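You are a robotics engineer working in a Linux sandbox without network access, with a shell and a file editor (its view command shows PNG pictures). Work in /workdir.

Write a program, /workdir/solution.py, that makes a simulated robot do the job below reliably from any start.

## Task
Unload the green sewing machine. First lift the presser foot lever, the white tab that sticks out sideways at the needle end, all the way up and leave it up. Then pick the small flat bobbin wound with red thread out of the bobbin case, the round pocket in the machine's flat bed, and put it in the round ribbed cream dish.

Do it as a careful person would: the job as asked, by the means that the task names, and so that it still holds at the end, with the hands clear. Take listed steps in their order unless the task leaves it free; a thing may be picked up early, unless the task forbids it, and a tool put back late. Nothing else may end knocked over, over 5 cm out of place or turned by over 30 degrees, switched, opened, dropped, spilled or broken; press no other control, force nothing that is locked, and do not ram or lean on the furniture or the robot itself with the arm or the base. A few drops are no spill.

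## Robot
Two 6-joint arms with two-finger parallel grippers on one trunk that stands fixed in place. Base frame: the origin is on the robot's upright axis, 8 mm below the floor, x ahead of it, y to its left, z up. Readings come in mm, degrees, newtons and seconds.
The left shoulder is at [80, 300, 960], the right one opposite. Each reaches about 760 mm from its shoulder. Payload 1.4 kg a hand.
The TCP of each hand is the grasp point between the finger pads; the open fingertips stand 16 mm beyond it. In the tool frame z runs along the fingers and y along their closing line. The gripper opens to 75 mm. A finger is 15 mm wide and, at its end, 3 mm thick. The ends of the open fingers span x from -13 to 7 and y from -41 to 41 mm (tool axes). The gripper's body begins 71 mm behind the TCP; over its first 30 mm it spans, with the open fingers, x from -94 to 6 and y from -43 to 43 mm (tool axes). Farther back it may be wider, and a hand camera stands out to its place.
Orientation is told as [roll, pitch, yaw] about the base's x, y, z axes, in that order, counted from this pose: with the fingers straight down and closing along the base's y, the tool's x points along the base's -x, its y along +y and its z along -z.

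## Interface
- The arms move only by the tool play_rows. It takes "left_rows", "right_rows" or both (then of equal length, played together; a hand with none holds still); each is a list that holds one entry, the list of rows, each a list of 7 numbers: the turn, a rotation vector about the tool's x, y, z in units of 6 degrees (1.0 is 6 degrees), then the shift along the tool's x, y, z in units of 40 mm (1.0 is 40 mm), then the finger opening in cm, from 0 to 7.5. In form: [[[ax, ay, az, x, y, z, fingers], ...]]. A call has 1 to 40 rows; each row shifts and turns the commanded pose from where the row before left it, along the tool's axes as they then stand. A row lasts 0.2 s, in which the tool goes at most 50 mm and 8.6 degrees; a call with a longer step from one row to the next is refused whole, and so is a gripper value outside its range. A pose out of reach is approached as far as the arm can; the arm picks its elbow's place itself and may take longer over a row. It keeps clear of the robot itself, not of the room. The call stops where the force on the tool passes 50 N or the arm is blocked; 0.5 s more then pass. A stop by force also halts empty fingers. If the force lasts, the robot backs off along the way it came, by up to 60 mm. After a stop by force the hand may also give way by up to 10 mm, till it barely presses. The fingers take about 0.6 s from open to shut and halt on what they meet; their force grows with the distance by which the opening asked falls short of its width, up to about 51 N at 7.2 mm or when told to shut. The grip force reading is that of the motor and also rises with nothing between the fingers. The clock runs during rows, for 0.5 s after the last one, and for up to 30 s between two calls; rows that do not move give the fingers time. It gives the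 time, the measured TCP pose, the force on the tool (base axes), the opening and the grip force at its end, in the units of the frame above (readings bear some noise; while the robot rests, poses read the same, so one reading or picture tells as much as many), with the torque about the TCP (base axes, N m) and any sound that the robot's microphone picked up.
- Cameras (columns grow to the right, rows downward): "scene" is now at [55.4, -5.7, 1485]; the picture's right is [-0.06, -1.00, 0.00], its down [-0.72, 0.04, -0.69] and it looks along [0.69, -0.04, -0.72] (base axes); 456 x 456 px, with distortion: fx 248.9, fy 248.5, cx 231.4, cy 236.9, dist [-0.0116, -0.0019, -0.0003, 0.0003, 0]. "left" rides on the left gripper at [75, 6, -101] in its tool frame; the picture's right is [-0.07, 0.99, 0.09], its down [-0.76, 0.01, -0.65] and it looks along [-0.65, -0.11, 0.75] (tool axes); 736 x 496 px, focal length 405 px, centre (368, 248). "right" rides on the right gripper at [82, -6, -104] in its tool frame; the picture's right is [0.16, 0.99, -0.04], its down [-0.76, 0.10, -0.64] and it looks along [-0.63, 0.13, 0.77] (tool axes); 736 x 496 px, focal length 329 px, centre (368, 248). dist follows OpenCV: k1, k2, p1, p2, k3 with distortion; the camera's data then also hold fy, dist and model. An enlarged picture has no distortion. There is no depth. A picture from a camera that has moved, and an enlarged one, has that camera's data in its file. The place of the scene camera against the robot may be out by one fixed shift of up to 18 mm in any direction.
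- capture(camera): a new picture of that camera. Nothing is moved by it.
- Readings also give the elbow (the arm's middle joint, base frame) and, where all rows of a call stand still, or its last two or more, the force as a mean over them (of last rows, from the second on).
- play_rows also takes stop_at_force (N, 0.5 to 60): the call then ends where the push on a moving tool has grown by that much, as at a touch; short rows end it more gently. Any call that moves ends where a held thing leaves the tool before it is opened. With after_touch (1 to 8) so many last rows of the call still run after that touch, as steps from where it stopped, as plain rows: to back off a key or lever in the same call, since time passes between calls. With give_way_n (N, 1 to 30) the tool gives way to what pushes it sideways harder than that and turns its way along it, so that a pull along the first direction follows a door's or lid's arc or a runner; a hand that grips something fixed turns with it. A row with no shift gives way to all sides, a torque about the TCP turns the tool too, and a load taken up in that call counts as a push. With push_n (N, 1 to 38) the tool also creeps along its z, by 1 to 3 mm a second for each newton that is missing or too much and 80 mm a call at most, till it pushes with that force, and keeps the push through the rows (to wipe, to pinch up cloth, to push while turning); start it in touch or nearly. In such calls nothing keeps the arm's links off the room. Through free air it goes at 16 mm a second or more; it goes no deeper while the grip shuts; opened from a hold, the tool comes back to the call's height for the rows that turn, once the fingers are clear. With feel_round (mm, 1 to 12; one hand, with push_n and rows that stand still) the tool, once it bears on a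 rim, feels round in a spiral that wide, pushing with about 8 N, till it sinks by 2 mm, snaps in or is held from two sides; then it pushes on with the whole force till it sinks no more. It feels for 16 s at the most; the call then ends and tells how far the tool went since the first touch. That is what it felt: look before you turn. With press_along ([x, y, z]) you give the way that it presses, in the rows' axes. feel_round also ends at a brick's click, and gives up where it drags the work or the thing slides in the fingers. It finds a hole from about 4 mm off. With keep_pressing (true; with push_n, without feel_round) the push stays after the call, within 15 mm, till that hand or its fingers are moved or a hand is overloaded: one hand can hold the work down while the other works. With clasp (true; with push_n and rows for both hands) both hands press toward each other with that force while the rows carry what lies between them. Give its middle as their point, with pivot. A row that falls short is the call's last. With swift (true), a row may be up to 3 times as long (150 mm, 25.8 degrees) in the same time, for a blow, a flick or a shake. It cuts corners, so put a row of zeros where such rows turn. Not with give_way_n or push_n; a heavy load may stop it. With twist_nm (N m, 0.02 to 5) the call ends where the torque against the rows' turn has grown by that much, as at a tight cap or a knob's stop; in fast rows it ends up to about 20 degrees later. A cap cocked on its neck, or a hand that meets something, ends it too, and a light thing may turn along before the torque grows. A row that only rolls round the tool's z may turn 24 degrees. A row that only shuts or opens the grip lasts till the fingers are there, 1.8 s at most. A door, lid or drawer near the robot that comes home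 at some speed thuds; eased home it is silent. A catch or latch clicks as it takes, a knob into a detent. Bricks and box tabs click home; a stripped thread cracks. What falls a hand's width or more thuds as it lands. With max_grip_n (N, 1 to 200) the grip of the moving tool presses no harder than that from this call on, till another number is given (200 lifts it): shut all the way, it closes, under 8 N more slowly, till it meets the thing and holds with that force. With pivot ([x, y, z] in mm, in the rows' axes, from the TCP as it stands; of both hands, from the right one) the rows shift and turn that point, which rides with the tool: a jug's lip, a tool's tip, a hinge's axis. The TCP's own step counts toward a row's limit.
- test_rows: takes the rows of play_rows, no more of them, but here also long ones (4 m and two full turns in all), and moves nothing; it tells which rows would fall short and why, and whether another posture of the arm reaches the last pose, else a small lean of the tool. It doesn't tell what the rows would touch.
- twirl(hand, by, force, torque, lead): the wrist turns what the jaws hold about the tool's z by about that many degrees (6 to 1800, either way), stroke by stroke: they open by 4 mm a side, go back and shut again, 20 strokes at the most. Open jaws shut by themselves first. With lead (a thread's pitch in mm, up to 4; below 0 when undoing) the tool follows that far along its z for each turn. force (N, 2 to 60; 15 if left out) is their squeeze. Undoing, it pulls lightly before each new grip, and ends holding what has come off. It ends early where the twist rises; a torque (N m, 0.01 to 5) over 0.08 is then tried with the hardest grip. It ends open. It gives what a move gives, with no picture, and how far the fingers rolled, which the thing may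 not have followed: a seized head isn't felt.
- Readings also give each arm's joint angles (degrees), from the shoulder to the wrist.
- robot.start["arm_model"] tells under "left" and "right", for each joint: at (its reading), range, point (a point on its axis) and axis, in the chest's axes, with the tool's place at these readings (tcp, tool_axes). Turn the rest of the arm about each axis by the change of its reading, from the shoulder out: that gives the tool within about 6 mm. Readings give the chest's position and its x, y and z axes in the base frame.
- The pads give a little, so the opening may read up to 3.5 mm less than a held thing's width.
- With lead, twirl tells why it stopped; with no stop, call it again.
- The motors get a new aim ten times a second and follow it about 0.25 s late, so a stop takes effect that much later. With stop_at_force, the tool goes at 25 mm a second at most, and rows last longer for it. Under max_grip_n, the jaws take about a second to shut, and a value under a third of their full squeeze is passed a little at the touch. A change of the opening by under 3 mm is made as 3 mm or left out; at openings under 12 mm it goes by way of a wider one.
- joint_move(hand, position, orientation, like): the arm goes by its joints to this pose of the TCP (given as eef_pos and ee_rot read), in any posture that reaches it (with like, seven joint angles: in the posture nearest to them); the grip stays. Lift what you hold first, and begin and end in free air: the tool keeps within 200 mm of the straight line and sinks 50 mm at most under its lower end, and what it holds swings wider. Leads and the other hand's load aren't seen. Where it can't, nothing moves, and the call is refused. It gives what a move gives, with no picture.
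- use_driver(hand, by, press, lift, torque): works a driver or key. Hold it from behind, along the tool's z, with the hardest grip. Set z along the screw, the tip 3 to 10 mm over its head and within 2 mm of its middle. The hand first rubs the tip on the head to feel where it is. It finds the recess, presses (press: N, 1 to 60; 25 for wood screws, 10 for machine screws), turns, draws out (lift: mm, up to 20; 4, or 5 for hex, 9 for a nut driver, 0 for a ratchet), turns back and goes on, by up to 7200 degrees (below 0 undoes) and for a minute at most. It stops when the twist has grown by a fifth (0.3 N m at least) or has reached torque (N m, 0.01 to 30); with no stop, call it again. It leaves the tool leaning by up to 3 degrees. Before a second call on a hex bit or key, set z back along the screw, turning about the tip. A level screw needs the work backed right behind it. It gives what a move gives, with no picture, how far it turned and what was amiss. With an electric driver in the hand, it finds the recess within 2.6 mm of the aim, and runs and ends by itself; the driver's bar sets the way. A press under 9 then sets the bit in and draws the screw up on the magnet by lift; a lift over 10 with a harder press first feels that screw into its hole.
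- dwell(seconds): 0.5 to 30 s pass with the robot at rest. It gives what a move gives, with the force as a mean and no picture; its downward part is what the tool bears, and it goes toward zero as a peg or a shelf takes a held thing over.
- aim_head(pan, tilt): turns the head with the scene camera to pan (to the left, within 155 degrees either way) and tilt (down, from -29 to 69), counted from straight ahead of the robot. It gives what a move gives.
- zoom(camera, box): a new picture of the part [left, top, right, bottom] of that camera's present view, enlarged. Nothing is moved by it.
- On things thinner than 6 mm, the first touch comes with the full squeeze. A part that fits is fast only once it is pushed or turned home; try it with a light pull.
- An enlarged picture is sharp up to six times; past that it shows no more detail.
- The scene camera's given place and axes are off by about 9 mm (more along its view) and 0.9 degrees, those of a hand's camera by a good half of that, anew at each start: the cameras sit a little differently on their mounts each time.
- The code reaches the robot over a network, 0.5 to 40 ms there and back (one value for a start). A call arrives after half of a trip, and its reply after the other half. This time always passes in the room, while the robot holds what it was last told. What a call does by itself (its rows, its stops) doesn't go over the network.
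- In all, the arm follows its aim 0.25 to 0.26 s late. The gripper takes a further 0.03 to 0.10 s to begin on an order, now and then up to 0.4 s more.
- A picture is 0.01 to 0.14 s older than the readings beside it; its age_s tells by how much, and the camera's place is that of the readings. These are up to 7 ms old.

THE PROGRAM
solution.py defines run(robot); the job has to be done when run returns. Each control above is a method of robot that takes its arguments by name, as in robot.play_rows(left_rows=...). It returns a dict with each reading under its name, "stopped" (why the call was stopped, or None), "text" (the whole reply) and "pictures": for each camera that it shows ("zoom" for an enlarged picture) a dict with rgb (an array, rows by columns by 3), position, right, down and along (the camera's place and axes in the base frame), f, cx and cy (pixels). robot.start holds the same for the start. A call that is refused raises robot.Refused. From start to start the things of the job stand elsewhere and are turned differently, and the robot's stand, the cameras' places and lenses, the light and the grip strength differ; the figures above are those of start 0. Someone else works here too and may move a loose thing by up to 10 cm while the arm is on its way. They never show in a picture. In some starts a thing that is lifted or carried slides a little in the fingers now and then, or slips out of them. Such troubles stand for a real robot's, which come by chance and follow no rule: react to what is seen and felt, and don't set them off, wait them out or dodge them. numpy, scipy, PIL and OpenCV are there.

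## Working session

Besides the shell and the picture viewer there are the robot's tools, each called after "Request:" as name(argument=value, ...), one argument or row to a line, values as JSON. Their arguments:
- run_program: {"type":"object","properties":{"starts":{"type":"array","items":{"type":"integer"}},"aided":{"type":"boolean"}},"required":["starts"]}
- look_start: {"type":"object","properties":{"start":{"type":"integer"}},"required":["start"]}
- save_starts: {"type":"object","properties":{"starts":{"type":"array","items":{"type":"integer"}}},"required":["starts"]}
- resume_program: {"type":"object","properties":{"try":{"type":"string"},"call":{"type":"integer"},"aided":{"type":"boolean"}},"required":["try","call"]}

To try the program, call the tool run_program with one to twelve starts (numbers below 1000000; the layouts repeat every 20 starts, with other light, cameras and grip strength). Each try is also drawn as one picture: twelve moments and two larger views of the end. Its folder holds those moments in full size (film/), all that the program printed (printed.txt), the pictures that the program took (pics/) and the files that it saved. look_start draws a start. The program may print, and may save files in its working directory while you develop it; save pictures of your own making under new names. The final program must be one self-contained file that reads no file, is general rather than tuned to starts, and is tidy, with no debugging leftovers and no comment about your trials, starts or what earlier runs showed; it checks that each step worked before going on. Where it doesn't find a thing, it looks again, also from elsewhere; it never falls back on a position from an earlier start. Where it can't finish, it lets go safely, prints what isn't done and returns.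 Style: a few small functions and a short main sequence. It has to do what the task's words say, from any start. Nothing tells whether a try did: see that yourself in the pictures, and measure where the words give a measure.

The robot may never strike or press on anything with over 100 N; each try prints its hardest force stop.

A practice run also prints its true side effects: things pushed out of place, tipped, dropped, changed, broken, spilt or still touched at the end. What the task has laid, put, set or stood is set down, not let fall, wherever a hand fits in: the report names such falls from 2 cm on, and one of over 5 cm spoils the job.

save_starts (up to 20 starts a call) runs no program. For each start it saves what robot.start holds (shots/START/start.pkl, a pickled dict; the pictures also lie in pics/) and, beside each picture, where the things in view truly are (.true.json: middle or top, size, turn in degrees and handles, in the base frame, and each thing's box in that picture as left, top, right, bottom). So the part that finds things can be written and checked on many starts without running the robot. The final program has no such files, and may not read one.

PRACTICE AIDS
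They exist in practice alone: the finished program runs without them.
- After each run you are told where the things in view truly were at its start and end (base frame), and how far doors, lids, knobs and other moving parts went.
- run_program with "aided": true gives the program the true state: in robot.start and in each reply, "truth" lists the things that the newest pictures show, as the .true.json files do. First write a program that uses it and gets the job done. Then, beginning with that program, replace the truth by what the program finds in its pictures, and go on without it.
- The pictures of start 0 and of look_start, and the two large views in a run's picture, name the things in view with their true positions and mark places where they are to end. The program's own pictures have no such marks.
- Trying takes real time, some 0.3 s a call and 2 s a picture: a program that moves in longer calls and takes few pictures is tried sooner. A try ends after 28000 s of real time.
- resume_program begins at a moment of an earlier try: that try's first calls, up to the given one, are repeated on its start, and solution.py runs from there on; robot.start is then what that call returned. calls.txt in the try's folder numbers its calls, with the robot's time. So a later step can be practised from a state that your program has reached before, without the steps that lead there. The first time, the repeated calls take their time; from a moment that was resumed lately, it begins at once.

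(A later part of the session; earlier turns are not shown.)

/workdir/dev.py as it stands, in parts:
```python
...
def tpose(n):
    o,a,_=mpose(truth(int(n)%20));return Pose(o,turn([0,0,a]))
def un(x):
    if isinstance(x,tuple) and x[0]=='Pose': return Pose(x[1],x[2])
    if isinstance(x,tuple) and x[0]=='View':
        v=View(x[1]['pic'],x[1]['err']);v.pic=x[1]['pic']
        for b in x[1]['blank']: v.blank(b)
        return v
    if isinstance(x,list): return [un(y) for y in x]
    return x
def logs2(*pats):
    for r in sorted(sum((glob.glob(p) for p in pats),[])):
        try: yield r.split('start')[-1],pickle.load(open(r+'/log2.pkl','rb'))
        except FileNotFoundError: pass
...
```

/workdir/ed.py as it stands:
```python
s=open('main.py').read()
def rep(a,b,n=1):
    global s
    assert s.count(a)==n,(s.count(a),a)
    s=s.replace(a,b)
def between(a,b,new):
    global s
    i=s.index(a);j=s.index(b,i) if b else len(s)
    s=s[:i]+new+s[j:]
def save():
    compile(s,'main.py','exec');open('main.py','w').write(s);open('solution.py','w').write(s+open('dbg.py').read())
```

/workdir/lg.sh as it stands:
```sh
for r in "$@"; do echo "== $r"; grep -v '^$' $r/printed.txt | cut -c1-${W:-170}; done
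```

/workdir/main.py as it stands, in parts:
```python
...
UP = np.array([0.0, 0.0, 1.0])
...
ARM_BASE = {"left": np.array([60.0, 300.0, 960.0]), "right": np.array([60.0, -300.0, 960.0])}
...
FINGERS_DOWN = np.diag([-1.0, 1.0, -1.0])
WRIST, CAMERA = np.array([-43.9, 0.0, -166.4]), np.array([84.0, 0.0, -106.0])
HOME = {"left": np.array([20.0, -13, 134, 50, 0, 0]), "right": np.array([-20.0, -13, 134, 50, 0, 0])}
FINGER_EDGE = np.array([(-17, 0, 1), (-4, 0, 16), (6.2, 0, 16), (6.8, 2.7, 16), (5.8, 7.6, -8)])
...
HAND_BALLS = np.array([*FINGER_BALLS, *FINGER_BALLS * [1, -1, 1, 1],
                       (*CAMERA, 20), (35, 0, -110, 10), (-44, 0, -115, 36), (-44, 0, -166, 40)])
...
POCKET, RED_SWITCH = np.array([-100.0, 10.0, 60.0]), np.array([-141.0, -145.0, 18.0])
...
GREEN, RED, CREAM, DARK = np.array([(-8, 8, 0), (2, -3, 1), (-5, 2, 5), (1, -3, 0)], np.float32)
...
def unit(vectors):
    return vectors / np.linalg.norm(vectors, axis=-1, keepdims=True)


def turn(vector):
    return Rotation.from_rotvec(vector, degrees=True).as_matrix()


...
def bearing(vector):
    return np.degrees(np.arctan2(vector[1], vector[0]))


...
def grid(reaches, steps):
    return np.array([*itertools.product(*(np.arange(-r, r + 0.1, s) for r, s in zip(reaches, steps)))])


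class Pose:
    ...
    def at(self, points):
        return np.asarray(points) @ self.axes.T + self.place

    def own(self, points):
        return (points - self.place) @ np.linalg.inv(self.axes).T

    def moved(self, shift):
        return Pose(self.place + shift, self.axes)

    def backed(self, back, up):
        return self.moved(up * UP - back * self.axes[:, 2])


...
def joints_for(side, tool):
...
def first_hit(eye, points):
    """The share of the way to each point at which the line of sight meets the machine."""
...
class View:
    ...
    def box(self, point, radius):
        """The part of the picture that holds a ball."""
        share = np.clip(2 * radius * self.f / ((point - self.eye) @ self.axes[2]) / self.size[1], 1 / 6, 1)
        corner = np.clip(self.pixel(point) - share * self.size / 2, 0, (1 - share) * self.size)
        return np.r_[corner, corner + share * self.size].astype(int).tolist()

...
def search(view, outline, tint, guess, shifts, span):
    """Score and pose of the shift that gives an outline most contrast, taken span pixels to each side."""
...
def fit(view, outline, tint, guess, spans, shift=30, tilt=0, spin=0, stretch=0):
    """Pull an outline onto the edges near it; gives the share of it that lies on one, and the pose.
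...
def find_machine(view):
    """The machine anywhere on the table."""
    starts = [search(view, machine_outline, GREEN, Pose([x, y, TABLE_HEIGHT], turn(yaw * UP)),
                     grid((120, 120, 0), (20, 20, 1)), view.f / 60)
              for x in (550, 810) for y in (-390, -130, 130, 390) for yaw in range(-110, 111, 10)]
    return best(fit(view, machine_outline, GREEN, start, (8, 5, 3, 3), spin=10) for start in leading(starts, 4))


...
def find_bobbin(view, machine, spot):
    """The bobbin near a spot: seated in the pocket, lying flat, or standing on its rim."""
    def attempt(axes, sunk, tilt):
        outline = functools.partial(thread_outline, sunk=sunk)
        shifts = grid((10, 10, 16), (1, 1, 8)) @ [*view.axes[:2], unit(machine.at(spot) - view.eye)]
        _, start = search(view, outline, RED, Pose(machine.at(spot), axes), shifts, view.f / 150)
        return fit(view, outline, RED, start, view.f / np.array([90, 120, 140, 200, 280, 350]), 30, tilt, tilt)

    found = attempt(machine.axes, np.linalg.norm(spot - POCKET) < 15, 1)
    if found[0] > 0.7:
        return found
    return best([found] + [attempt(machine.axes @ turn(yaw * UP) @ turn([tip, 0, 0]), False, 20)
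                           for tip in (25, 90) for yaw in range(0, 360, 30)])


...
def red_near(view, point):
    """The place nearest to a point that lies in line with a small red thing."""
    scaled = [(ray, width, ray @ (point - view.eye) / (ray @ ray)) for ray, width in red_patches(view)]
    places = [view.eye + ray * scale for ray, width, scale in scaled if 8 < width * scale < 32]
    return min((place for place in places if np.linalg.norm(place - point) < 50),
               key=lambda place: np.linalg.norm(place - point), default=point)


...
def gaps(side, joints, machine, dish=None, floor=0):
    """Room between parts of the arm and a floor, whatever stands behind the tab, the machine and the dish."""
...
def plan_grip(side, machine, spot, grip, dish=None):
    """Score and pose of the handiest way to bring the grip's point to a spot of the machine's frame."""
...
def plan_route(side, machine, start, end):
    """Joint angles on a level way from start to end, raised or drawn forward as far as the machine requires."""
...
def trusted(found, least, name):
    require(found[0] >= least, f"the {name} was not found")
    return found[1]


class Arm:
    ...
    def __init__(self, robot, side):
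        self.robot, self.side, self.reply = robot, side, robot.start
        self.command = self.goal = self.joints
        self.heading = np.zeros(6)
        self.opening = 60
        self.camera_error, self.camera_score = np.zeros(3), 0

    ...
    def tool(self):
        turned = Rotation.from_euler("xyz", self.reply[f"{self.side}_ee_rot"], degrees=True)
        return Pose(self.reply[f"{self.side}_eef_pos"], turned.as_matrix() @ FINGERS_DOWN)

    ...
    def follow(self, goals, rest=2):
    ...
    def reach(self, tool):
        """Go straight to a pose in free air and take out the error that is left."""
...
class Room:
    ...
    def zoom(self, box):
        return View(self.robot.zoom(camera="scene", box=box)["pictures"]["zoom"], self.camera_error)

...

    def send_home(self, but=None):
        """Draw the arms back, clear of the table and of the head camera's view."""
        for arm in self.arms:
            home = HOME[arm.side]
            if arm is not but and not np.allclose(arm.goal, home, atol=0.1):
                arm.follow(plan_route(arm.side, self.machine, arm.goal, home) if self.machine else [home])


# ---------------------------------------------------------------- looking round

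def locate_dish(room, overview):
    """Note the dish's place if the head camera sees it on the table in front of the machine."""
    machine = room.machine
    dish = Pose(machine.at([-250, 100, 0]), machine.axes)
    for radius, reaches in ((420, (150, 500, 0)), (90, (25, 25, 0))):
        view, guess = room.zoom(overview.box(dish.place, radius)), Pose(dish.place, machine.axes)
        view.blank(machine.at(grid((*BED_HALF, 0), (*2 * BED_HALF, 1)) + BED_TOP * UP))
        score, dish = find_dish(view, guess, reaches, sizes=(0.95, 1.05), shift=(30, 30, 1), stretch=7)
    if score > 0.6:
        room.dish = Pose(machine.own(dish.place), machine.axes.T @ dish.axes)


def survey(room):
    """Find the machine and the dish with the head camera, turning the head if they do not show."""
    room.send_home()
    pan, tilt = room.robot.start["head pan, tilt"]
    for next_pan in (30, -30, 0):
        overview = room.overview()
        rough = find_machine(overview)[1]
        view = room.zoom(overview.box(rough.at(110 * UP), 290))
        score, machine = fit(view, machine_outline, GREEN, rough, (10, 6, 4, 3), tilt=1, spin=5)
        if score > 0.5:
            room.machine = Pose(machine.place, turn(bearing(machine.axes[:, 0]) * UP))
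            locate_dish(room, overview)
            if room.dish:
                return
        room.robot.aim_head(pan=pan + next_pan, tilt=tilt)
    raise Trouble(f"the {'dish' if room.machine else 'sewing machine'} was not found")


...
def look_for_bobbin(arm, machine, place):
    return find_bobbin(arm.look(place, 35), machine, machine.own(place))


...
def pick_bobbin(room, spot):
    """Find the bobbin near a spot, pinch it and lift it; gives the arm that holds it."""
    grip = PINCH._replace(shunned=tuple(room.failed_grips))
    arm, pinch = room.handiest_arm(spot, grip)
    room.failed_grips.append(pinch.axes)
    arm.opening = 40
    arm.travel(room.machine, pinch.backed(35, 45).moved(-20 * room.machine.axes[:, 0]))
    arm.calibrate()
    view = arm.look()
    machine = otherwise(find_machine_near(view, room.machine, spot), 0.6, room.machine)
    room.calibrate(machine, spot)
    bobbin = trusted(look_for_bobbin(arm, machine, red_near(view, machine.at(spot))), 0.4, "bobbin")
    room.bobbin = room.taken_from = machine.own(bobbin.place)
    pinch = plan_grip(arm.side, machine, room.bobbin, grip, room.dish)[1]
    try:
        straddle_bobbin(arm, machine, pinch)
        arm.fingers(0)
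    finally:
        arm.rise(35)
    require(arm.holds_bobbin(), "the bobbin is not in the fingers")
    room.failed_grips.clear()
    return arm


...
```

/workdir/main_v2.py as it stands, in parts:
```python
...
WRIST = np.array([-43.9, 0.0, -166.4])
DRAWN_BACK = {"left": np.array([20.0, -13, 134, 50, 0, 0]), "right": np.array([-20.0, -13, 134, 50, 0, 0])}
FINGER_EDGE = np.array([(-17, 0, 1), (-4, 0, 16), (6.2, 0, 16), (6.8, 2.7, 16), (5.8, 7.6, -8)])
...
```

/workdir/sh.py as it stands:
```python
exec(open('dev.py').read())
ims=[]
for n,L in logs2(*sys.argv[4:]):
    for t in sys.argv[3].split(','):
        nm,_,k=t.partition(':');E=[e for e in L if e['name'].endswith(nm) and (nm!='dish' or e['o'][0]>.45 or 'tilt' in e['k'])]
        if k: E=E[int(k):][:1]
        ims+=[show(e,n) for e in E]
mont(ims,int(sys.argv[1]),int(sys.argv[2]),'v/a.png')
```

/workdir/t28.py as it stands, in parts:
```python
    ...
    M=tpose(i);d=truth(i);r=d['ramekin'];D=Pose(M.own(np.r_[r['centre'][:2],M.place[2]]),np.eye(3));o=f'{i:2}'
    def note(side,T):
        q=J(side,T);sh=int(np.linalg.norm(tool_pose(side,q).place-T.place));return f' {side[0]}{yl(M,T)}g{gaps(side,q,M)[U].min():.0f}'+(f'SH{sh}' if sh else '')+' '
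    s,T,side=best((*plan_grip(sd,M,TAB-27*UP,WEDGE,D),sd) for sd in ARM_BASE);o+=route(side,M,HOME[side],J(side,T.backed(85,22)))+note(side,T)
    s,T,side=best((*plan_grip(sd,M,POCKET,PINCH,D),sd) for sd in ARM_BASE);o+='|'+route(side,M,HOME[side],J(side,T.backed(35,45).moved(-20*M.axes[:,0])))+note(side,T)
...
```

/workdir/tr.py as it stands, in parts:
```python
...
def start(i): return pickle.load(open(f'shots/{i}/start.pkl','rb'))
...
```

View /workdir/v/a.png

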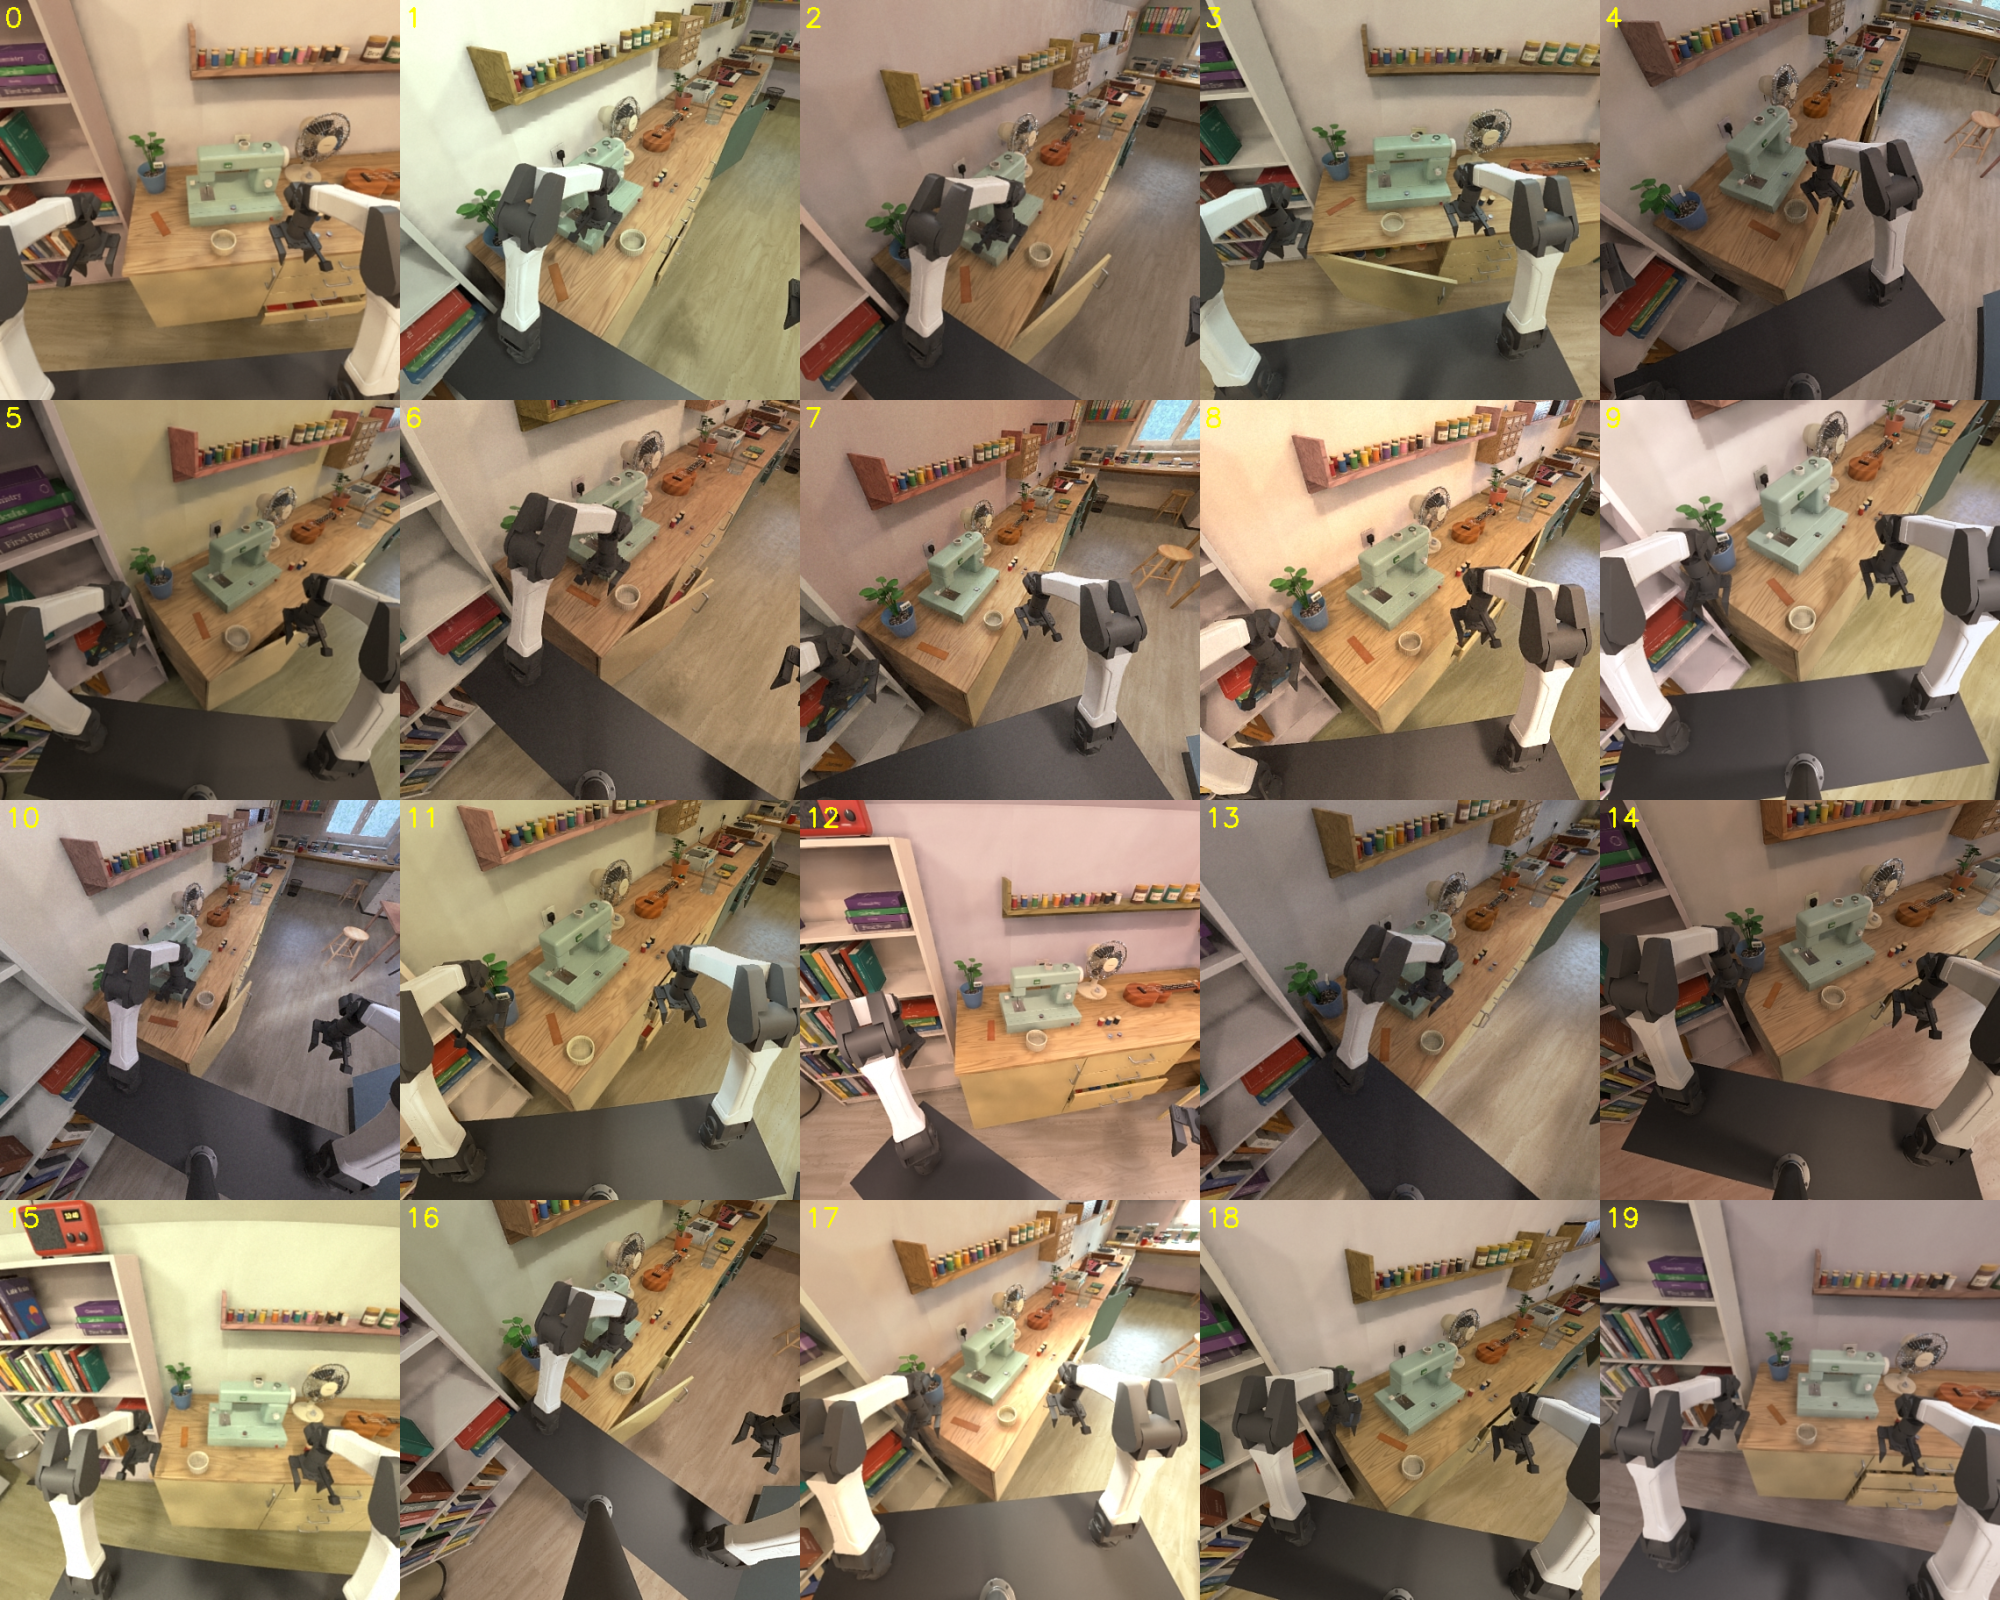

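```bash
cd /workdir && cp main.py main_v3.py && python - <<'E'
exec(open('ed.py').read())
rep('HOME = {"left"','DRAWN_BACK = {"left"')
rep('''        self.command = self.goal = self.joints
        self.heading''','''        self.home = self.command = self.goal = self.joints
        self.heading''')
between('    def send_home(self','# ---------------------------------------------------------------- looking round','''    def send_home(self, but=None):
        for arm in self.arms:
            if arm is not but and not np.allclose(arm.goal, arm.home, atol=0.1):
                arm.follow(plan_route(arm.side, self.machine, arm.goal, arm.home))

    def clear_view(self):
        """Make a home farther back for an arm that hides the machine, if there is room; tells whether one moved."""
        eye = self.machine.own(np.array(self.robot.start["pictures"]["scene"]["position"]))
        for arm in self.arms:
            back = DRAWN_BACK[arm.side]
            hand = self.machine.own(arm.tool.at(HAND_BALLS[:, :3]))
            gap = min(gaps(arm.side, joints, self.machine)[-3:].min() for joints in np.linspace(arm.home, back, 10))
            if arm.home is not back and gap > 20 and np.isfinite(first_hit(eye, hand)).any():
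                arm.follow([back])
                arm.home = back
                return True
        return False


''')
between('def locate_dish(','    machine = room.machine','''def locate_machine(room, least):
    """Note the machine's place if the head camera sees that share of its outline; tells whether it does."""
    overview = room.overview()
    rough = find_machine(overview)[1]
    view = room.zoom(overview.box(rough.at(110 * UP), 290))
    score, machine = fit(view, machine_outline, GREEN, rough, (10, 6, 4, 3), tilt=1, spin=5)
    if score > least:
        room.machine = Pose(machine.place, turn(bearing(machine.axes[:, 0]) * UP))
    return score > least


def locate_dish(room):
    """Note the dish's place if the head camera sees it on the table in front of the machine."""
''')
rep('''    machine = room.machine
    dish = Pose(machine.at([-250''','''    machine, overview = room.machine, room.overview()
    dish = Pose(machine.at([-250''')
between('''        overview = room.overview()
        rough = find_machine''','''        room.robot.aim_head''','''        if locate_machine(room, 0.4):
            if room.clear_view():
                locate_machine(room, 0.5)
            locate_dish(room)
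            if room.dish:
                return
''')
save()
E
cat > t31.py <<'E'
exec(open('dev.py').read())
for i in range(20):
    s=start(i);M=tpose(i);o=f'{i:2}';eye=M.own(np.array(s['pictures']['scene']['position']))
    for sd in ARM_BASE:
        T=Pose(s[sd+'_eef_pos'],Rotation.from_euler('xyz',s[sd+'_ee_rot'],degrees=True).as_matrix()@FINGERS_DOWN);q=joints_for(sd,T)
        G=np.array([gaps(sd,x,M) for x in np.linspace(q,DRAWN_BACK[sd],10)])
        o+=f' | {sd[0]} hides {np.isfinite(first_hit(eye,M.own(T.at(HAND_BALLS[:,:3])))).sum():2} upper {G[:,-3:].min():.0f} all {G.min():.0f} ball {G.min(0).argmin()} step {G.min(1).argmin()} tcpM {M.own(T.place).round()}'
    print(o)
E
python t31.py; W=150 sh lg.sh runs/018_start107 | sed -n '25,75p'
```

```text
 0 | l hides  0 upper 228 all 83 ball 0 step 0 tcpM [-358.  475.   97.] | r hides  0 upper 210 all 83 ball 6 step 0 tcpM [-379. -122.   97.]
 1 | l hides 16 upper 49 all 37 ball 0 step 0 tcpM [-150.  191.  111.] | r hides  0 upper 241 all 96 ball 0 step 0 tcpM [-750.  118.  110.]
 2 | l hides 16 upper 44 all 34 ball 5 step 3 tcpM [-145.  192.  113.] | r hides  0 upper 242 all 98 ball 0 step 0 tcpM [-745.  159.  112.]
 3 | l hides  0 upper 229 all 84 ball 0 step 0 tcpM [-378.  424.   98.] | r hides  0 upper 186 all 83 ball 0 step 0 tcpM [-355. -173.   98.]
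 4 | l hides  0 upper -40 all -40 ball 16 step 9 tcpM [-13. 641. 246.] | r hides  0 upper 194 all 82 ball 6 step 0 tcpM [-338.  131.   97.]
 5 | l hides  0 upper 11 all 11 ball 16 step 4 tcpM [-79. 632. 101.] | r hides  0 upper 232 all 87 ball 0 step 0 tcpM [-430.  135.  101.]
 6 | l hides  9 upper 99 all 82 ball 6 step 0 tcpM [-170.  289.   96.] | r hides  0 upper 225 all 81 ball 0 step 0 tcpM [-773.  237.   95.]
 7 | l hides  0 upper 11 all 11 ball 16 step 5 tcpM [-80. 637. 102.] | r hides  0 upper 230 all 87 ball 0 step 0 tcpM [-454.  158.  101.]
 8 | l hides  0 upper 32 all 32 ball 16 step 3 tcpM [-97. 599. 111.] | r hides  0 upper 240 all 96 ball 0 step 0 tcpM [-424.   86.  110.]
 9 | l hides  0 upper -21 all -21 ball 16 step 5 tcpM [-61. 514.  96.] | r hides  0 upper 225 all 82 ball 0 step 0 tcpM [-444.  160.   96.]
10 | l hides 11 upper 75 all 74 ball 0 step 0 tcpM [-156.  263.   97.] | r hides  0 upper 227 all 83 ball 0 step 0 tcpM [-760.  221.   97.]
11 | l hides  0 upper -22 all -22 ball 16 step 0 tcpM [-35. 475. 108.] | r hides  0 upper 238 all 93 ball 0 step 0 tcpM [-466.   56.  107.]
12 | l hides  0 upper 209 all 87 ball 6 step 0 tcpM [-286.  633.  101.] | r hides  0 upper 234 all 89 ball 6 step 0 tcpM [-731. -186.  103.]
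13 | l hides 14 upper 59 all 37 ball 0 step 0 tcpM [-167.  185.  109.] | r hides  0 upper 239 all 94 ball 0 step 0 tcpM [-769.  175.  108.]
14 | l hides  0 upper 29 all 29 ball 16 step 0 tcpM [-98. 490. 116.] | r hides  0 upper 241 all 96 ball 0 step 0 tcpM [-481.   25.  110.]
15 | l hides  0 upper 229 all 85 ball 0 step 0 tcpM [-354.  429.   99.] | r hides  0 upper 222 all 84 ball 0 step 0 tcpM [-396. -172.   98.]
16 | l hides 16 upper 42 all 21 ball 5 step 4 tcpM [-148.  161.  115.] | r hides  0 upper 245 all 100 ball 0 step 0 tcpM [-749.  162.  114.]
17 | l hides  0 upper -26 all -26 ball 16 step 6 tcpM [-61. 496. 104.] | r hides  0 upper 232 all 89 ball 0 step 0 tcpM [-465.  168.  103.]
18 | l hides  0 upper -37 all -37 ball 16 step 1 tcpM [-18. 419. 110.] | r hides  0 upper 240 all 96 ball 0 step 0 tcpM [-478.   32.  110.]
19 | l hides  0 upper 232 all 88 ball 0 step 0 tcpM [-341.  447.  102.] | r hides  0 upper 229 all 86 ball 6 step 0 tcpM [-404. -149.  101.]
red_spots [[-106.9,19.0,65.0],[-236.7,-349.0,5.0]]
  #31 50.5 r travel/_travel [707.8,-188.3,897.3] e [0.1,-0.6,0.5] w 39.9 
find_fingers 0.99 [-0.0,0.4,-0.1] up [40.7,29.7] yaw -143.6 
find_machine_near 0.67 [749.1,-146.3,829.5] up [2.3,0.7] yaw 47.2 
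red_near [748.6,-145.5,830.0]
find_bobbin 0.86 [748.1,-146.2,829.4] up [2.2,0.8] yaw 47.2 
  #37 55.7 r line/reach [741.5,-152.9,884.0] e [1.5,-0.5,0.5] w 39.9 
  #38 56.6 r reach/straddle_bobbin [737.4,-152.6,874.7] e [-2.6,-0.2,-8.8] w 39.9 
  #39 57.7 r reach/straddle_bobbin [737.9,-153.3,880.3] e [-2.1,-0.9,-3.2] w 39.9 
  #40 58.6 r reach/straddle_bobbin [739.1,-152.5,880.4] e [-0.9,-0.1,-3.1] w 39.9 
find_bobbin 0.85 [744.0,-157.4,843.4] up [2.1,0.9] yaw 47.2 
  #43 60.5 r line/reach [734.9,-163.7,861.8] e [-1.0,-0.1,-1.9] w 39.9 
  #44 62.2 r line/straddle_bobbin [736.7,-164.4,853.0] e [0.8,-0.8,1.3] w 39.9 
find_bobbin 0.27 [752.4,-152.2,845.3] up [2.3,0.6] yaw 47.2 
  #47 64.7 r fingers/pick_bobbin [739.2,-168.7,861.5] e [3.3,-5.1,9.8] w 0.0 
  #48 66.5 r line/rise [738.0,-169.5,890.4] e [2.1,-5.9,3.7] w 0.0 
Trouble: the bobbin is not in the fingers
  #49 74.3 r send_home/survey [242.9,-365.4,896.3] e [-1.1,1.6,-1.9] w 0.0 
find_machine 0.92 [826.0,-81.4,770.5] up [0.0,0.0] yaw 46.6 
scene fit 0.86 [826.8,-81.4,769.2]
red_in_dish 0.0
red_spots [[-106.5,20.3,65.0],[-237.0,-348.8,5.0]]
  #56 84.4 r travel/_travel [685.1,-152.6,906.6] e [-1.8,-1.1,-1.1] w 39.9 
find_machine_near 0.65 [735.0,-147.9,835.2] up [2.7,1.8] yaw 46.7 
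red_near [734.2,-148.0,832.9]
find_bobbin 0.85 [747.1,-148.6,829.0] up [2.7,1.9] yaw 46.7 
  #60 88.9 r line/reach [737.6,-152.0,883.1] e [0.5,-5.8,0.1] w 39.9 
  #61 89.8 r reach/straddle_bobbin [734.8,-142.6,871.8] e [-2.3,3.6,-11.2] w 39.9 
  #62 90.8 r reach/straddle_bobbin [737.6,-145.0,884.0] e [0.5,1.2,1.0] w 39.9 
find_bobbin 0.29 [730.3,-155.1,841.4] up [13.2,55.4] yaw 166.5 
  #65 93.9 r line/reach [745.0,-143.0,860.4] e [7.9,3.2,11.1] w 39.9 
  #66 94.8 r reach/straddle_bobbin [741.9,-144.5,860.1] e [4.8,1.7,10.8] w 39.9 
  #67 95.8 r reach/straddle_bobbin [737.3,-145.7,853.5] e [0.2,0.5,4.2] w 39.9 
  #68 96.7 r reach/straddle_bobbin [738.6,-146.9,855.0] e [1.5,-0.7,5.7] w 39.9 
  #69 98.4 r line/straddle_bobbin [746.3,-144.6,852.6] e [9.2,1.6,15.3] w 39.9 
find_bobbin 0.0 [729.8,-144.2,838.4] up [2.7,1.8] yaw 46.7 
  #72 101.2 r fingers/pick_bobbin [747.3,-149.3,851.8] e [10.2,-3.1,14.5] w 18.5 
  #73 103.0 r line/rise [738.8,-151.4,875.2] e [1.7,-5.2,2.9] w 18.5 
TESTDROP 0.62
  #74 105.3 r _travel/carry_to_dish [685.1,-160.0,928.3] e [-1.5,-1.1,-1.7] w 18.5 
  #75 106.9 r _travel/carry_to_dish [638.9,-168.8,931.5] e [0.6,0.1,-0.8] w 39.5  heard:thud
  #76 108.2 r fingers/_travel [635.8,-170.8,931.4] e [-2.5,-1.9,-0.9] w 0.0 
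Trouble: test drop
  #77 115.0 r send_home/survey [243.2,-367.1,896.2] e [-0.8,-0.1,-2.0] w 0.0 
find_machine 0.9 [823.8,-84.3,771.0] up [0.0,-0.0] yaw 46.7 
scene fit 0.85 [824.1,-84.0,769.9]
red_in_dish 0.0
red_spots [[-153.2,-297.5,5.0],[-238.5,-344.6,5.0],[-206.2,24.1,5.0]]
  #84 125.1 r travel/_travel [630.5,-243.1,865.6] e [0.2,0.4,3.9] w 39.9 
find_machine_near 0.85 [660.3,-213.1,779.8] up [2.5,0.8] yaw 47.0 
red_near [656.8,-203.8,784.1]
```

```bash
cd /workdir && W=140 sh lg.sh runs/018_start112 | grep -v "send_home\|scene fit\|find_machine 0" | sed -n '36,90p'; python sh.py 4 480 near:4,bobbin:3,spots:2,spots:3,spots:5,spots:6,near:5,bobbin:4 runs/018_start112
```

```text
  #51 70.5 l line/rise [749.3,262.2,889.9] e [0.9,-0.3,3.1] w 19.1 
TESTDROP 0.15
  #52 72.9 l _travel/carry_to_dish [720.9,242.8,906.7] e [-1.6,0.9,-6.1] w 19.1 
  #53 74.7 l _travel/carry_to_dish [648.0,227.0,909.4] e [-1.6,2.2,-3.5] w 40.0 
  #54 76.0 l fingers/_travel [647.9,227.1,909.4] e [-1.7,2.3,-3.5] w 0.0 
Trouble: test drop
red_in_dish 0.0
red_spots [[-151.0,10.3,5.0],[-478.7,-27.8,5.0]]
  #62 92.7 l travel/_travel [672.8,195.4,865.6] e [-0.1,-0.3,-1.3] w 40.0 
find_fingers 0.85 [-0.0,-0.3,-0.6] up [38.1,18.1] yaw -154.5 
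find_machine_near 0.71 [719.2,223.2,786.6] up [-0.1,1.8] yaw 40.6 
red_near [719.2,223.2,786.6]
find_bobbin 0.0 [716.5,211.0,793.5] up [-0.1,1.8] yaw 40.6 
Trouble: the bobbin was not found
red_in_dish 0.0
red_spots [[-150.9,10.3,5.0],[-478.5,-27.9,5.0]]
  #75 112.6 l travel/_travel [673.2,199.1,868.6] e [0.2,1.0,1.7] w 40.0 
find_machine_near 0.7 [719.3,223.6,786.4] up [-0.0,1.7] yaw 40.5 
red_near [719.3,223.6,786.4]
find_bobbin 0.0 [732.3,222.8,770.1] up [-0.0,1.7] yaw 40.5 
Trouble: the bobbin was not found
red_in_dish 0.0
red_spots [[-150.9,10.2,5.0],[-478.5,-28.1,5.0]]
  #86 132.1 l travel/_travel [674.1,194.9,865.6] e [1.0,-0.9,0.4] w 40.0 
find_machine_near 0.71 [719.5,222.7,786.4] up [-0.1,1.8] yaw 40.7 
red_near [719.5,222.7,786.4]
find_bobbin 0.0 [710.7,206.7,796.8] up [-0.1,1.8] yaw 40.7 
Trouble: the bobbin was not found
red_in_dish 0.0
red_spots [[-151.0,10.3,5.0],[-478.6,-27.8,5.0]]
  #97 151.8 l travel/_travel [672.0,198.8,863.0] e [-1.4,1.0,-3.2] w 40.0 
find_machine_near 0.66 [720.5,223.4,786.3] up [-0.1,1.7] yaw 40.5 
red_near [720.5,223.4,786.3]
find_bobbin 0.0 [717.8,212.6,798.2] up [-0.1,1.7] yaw 40.5 
Trouble: the bobbin was not found
red_in_dish 0.0
red_spots [[-151.0,10.2,5.0],[-478.6,-28.0,5.0]]
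  #108 171.2 l travel/_travel [675.1,218.3,869.2] e [0.9,-0.0,2.0] w 40.0 
find_machine_near 0.49 [721.0,228.8,781.7] up [-0.6,1.8] yaw 38.5 
red_near [720.3,223.3,786.3]
find_bobbin 0.0 [720.8,219.4,795.5] up [0.0,-0.0] yaw 40.6 
Trouble: the bobbin was not found
red_in_dish 0.0
red_spots [[-150.9,10.3,5.0],[-478.5,-27.9,5.0]]
  #119 190.8 l travel/_travel [673.4,195.5,866.8] e [-0.6,-0.0,1.9] w 40.0 
find_machine_near 0.74 [719.7,222.6,786.3] up [-0.2,1.8] yaw 40.7 
red_near [719.7,222.6,786.3]
find_bobbin 0.0 [716.9,210.5,793.4] up [-0.2,1.8] yaw 40.7 
Trouble: the bobbin was not found
red_in_dish 0.0
red_spots [[-151.0,10.2,5.0],[-478.6,-28.0,5.0]]
  #130 210.4 l travel/_travel [674.4,217.7,868.4] e [0.6,-0.2,1.2] w 40.0 
find_machine_near 0.49 [720.5,227.5,784.3] up [0.1,1.4] yaw 39.1 
red_near [719.9,222.8,786.2]
find_bobbin 0.0 [710.3,230.2,804.1] up [0.0,-0.0] yaw 40.6 
```

View /workdir/v/a.png

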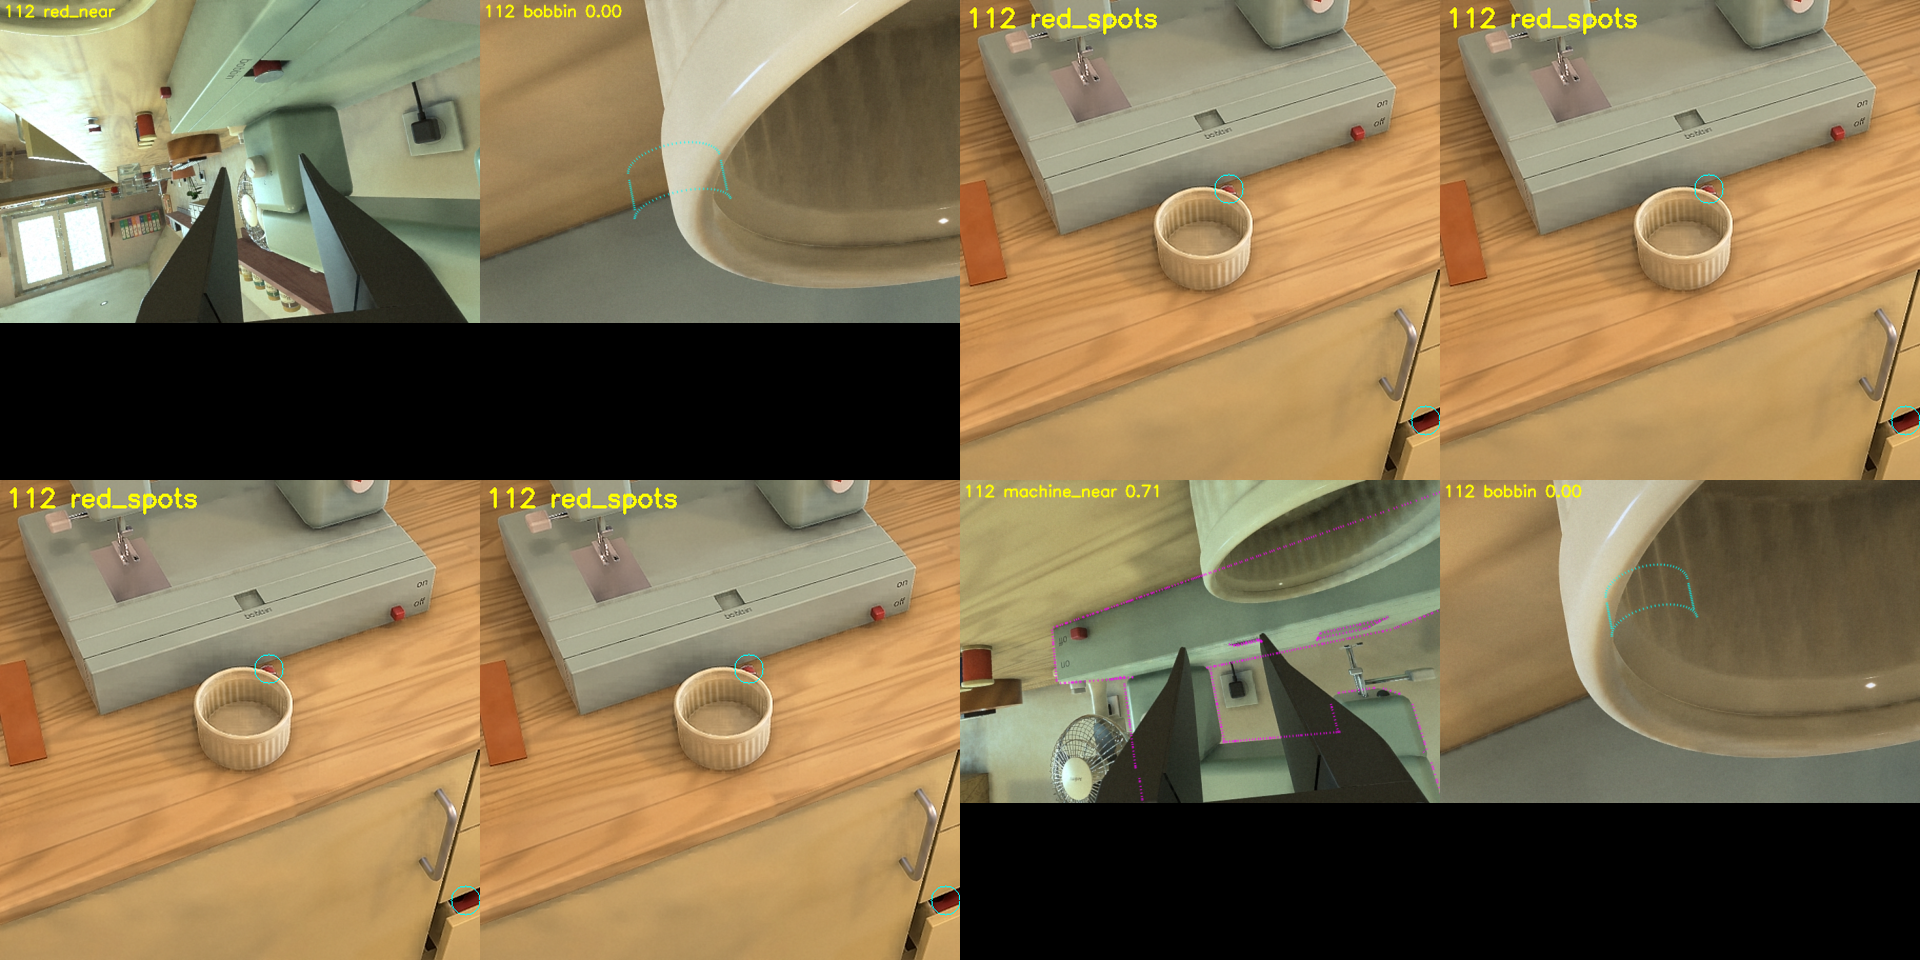

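```bash
cd /workdir && python - <<'E'
exec(open('ed.py').read())
rep('''                arm.follow([back])
''','''                arm.follow([np.r_[arm.home[0], back[1:]], back])
''')
rep('''        shifts = grid((10, 10, 16), (1, 1, 8)) @ [*view.axes[:2], unit(machine.at(spot) - view.eye)]
        _, start = search(view, outline, RED, Pose(machine.at(spot), axes), shifts, view.f / 150)
''','''        shifts = grid((10, 10, 16), (1, 1, 8)) @ [*view.axes[:2], unit(place - view.eye)]
        _, start = search(view, outline, RED, Pose(place, axes), shifts, view.f / 150)
''')
rep('''    found = attempt(machine.axes, np.linalg.norm(spot - POCKET) < 15, 1)
''','''    place = red_near(view, machine.at(spot))
    found = attempt(machine.axes, np.linalg.norm(spot - POCKET) < 22, 1)
''')
rep('''    bobbin = trusted(look_for_bobbin(arm, machine, red_near(view, machine.at(spot))), 0.4, "bobbin")
    room.bobbin = room.taken_from = machine.own(bobbin.place)
''','''    found = look_for_bobbin(arm, machine, red_near(view, machine.at(spot)))
    if found[0] < 0.4:
        arm.reach(plan_grip(arm.side, machine, spot, grip, room.dish)[1].backed(0, 75))
        found = look_for_bobbin(arm, machine, machine.at(spot))
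    room.bobbin = room.taken_from = machine.own(trusted(found, 0.4, "bobbin").place)
''')
save()
E
cat > t32.py <<'E'
exec(open('dev.py').read())
bad=0;n=0
for s,L in logs2('runs/01[3458]_*'):
    for i,e in enumerate([e for e in L if e['name']=='find_bobbin']):
        a=un(e['a']);old=un(e['o']);new=find_bobbin(*a);n+=1
        d=np.linalg.norm(new[1].place-old[1].place)
        if d>1.5 or abs(new[0]-old[0])>.1: print(s,i,'old %.2f new %.2f'%(old[0],new[0]),new[1].place-old[1].place, new[1].place)
print(n)
E
python t32.py
sed -i 's/HOME\[side\]/H[side]/g; s/,np.hypot(\*(tool_pose(.left.,HOME.*$/)/' t28.py
python - <<'E'
s=open('/workdir/t28.py').read()
s=s.replace("    def note(","""    st=start(i);H={sd:joints_for(sd,Pose(st[sd+'_eef_pos'],Rotation.from_euler('xyz',st[sd+'_ee_rot'],degrees=True).as_matrix()@FINGERS_DOWN)) for sd in ARM_BASE}
    if i in (1,2,6,10,13,16):
        b=DRAWN_BACK['left'];W=[H['left'],np.r_[H['left'][0],b[1:]],b];o+=' back%d '%min(gaps('left',q,M).min() for x,y in itertools.pairwise(W) for q in np.linspace(x,y,20));H['left']=b
    def note(""")
open('/workdir/t28.py','w').write(s)
E
python t28.py
```

```text
56 0 old 0.64 new 0.61 [-3.6  0.6  6.4] [551.4 346.5 830.5]
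52 1 old 0.86 new 0.76 [ 0.1  0.  -0. ] [763.4 261.1 843.2]
56 0 old 0.61 new 0.68 [-2.7  0.5  6.3] [552.9 346.5 829. ]
62 0 old 0.54 new 0.57 [-1.4 -0.3  1.6] [578.3 336.  832.9]
62 2 old 0.78 new 0.78 [-1.1 -2.1  3.2] [567.2 280.5 777.6]
62 10 old 0.79 new 0.72 [ 1.2  2.3 -3.4] [574.4 282.9 774.5]
77 3 old 0.69 new 0.71 [-2.2 -0.4  0.6] [ 555.8 -186.7  786.6]
103 2 old 0.70 new 0.69 [ 2.8  0.7 -4.2] [ 484.5 -202.8  793.3]
107 1 old 0.47 new 0.62 [7.1 5.7 0.4] [ 747.1 -155.2  842.4]
107 3 old 0.44 new 0.52 [ 8.  -1.9  0.3] [ 756.  -161.2  840.5]
110 0 old 0.72 new 0.68 [-1.8 -0.3  2. ] [683.4 364.6 870.7]
110 6 old 0.53 new 0.53 [ 0.4 -1.5 -3.3] [579.8 264.5 784.2]
110 9 old 0.57 new 0.52 [  2.5  -8.8 -12.5] [579.7 263.6 783.6]
62 0 old 0.68 new 0.69 [ 2.5 -0.  -3.7] [579.9 335.9 830. ]
62 2 old 0.55 new 0.67 [ 1.1 -0.  -0.5] [576.7 335.3 833.5]
100 4 old 0.69 new 0.84 [-2.2 -6.5  5. ] [ 568.2 -167.7  791.1]
107 2 old 0.27 new 0.52 [ 4.6  3.7 -6.7] [ 757.  -148.5  838.6]
107 4 old 0.29 new 0.83 [14.1 -7.6  3.8] [ 744.3 -162.7  845.1]
110 6 old 0.46 new 0.51 [-1.4  6.7 -2. ] [612.9 291.3 806.3]
121 0 old 0.72 new 0.61 [-2.4  0.2  3.2] [581.  331.1 837.5]
149
 0<f0u0 42/52> l(-12,74)g2SH3 |<f0u0 72/81> r(11,38)g40 <f30u0 34/40> r(12,12)g151 el66<f0u0 83/151>
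 1 back37 <f0u0 58/69> l(-39,66)g20 |<f60u0 57/43> l(-87,20)g24 <f30u0 34/22> l(-107,4)g101 el69<f0u0 56/73>
 2 back38 <f0u0 58/56> l(-39,66)g19 |<f60u0 55/43> l(-91,20)g27 <f30u0 34/24> l(-116,4)g115 el69<f0u0 55/63>
 3<f0u0 40/62> l(-6,70)g9 |<f0u0 72/79> r(14,38)g39 <f30u0 34/39> r(18,12)g147 el66<f0u0 83/147>
 4<f0u0 49/95> r(-32,66)g27 |<f0u0 73/67> r(-18,34)g28 <f30u0 34/28> r(-35,4)g144 el69<f0u0 82/144>
 5<f0u0 51/96> r(-32,66)g27 |<f0u0 67/90> r(-32,48)g48 <f0u0 34/48> r(-23,4)g169 el69<f0u0 87/167>
 6 back81 <f0u0 63/76> l(-40,66)g18 |<f30u0 70/51> l(-64,38)g22 <f30u0 34/22> l(0,0)g128 el70<f0u0 95/97>
 7<f0u0 50/88> r(-26,66)g21 |<f0u0 64/97> r(-9,58)g34 <f0u0 34/68> r(-49,8)g166 el68<f0u0 87/166>
 8<f0u0 52/93> r(-31,66)g26 |<f0u0 70/81> r(-27,42)g40 <f30u0 34/40> r(-27,4)g153 el69<f0u0 96/153>
 9<f0u0 50/95> r(-31,66)g26 |<f0u0 65/96> r(-34,52)g49 <f0u0 34/54> r(0,0)g183 el70<f0u0 82/161>
10 back74 <f0u0 63/66> l(-41,66)g17 |<f30u0 61/43> l(-78,32)g20 <f60u0 34/19> l(-113,4)g114 el69<f0u0 73/81>
11<f0u0 47/82> r(-22,66)g18 |<f0u0 68/91> r(-25,46)g48 <f0u0 34/48> r(-7,4)g163 el69<f0u0 93/163>
12<f0u0 60/91> l(-35,66)g28 |<f0u0 63/73> l(-59,56)g19 <f30u0 34/31> l(-55,16)g146 el63<f0u0 84/146>
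13 back36 <f0u0 56/69> l(-38,66)g23 |<f60u0 56/44> l(-89,20)g26 <f30u0 34/24> l(0,0)g151 el70<f0u0 93/83>
14<f30u0 60/29> l(-35,66)g27 |<f0u0 68/106> r(-12,48)g57 <f0u0 34/62> r(-20,12)g157 el66<f0u0 96/157>
15<f0u0 43/75> l(-14,66)g15 |<f0u0 70/90> r(13,42)g47 <f0u0 34/48> r(25,20)g160 el60<f0u0 84/160>
16 back41 <f0u0 53/58> l(-35,66)g27 |<f30u70 55/43> l(-92,18)g28 <f30u0 34/23> l(0,0)g122 el70<f0u0 64/62>
17<f0u0 50/91> r(-28,66)g23 |<f0u0 63/103> r(-36,56)g39 <f0u0 34/60> r(-37,8)g156 el68<f0u0 89/156>
18<f0u0 48/85> r(-25,66)g21 |<f0u0 69/87> r(-25,44)g45 <f30u0 34/45> r(0,0)g162 el70<f0u0 96/162>
19<f0u0 45/76> l(-16,66)g15 |<f0u0 71/92> r(10,42)g49 <f0u0 34/49> r(11,12)g158 el66<f0u0 86/158>
57.31657361984253
```

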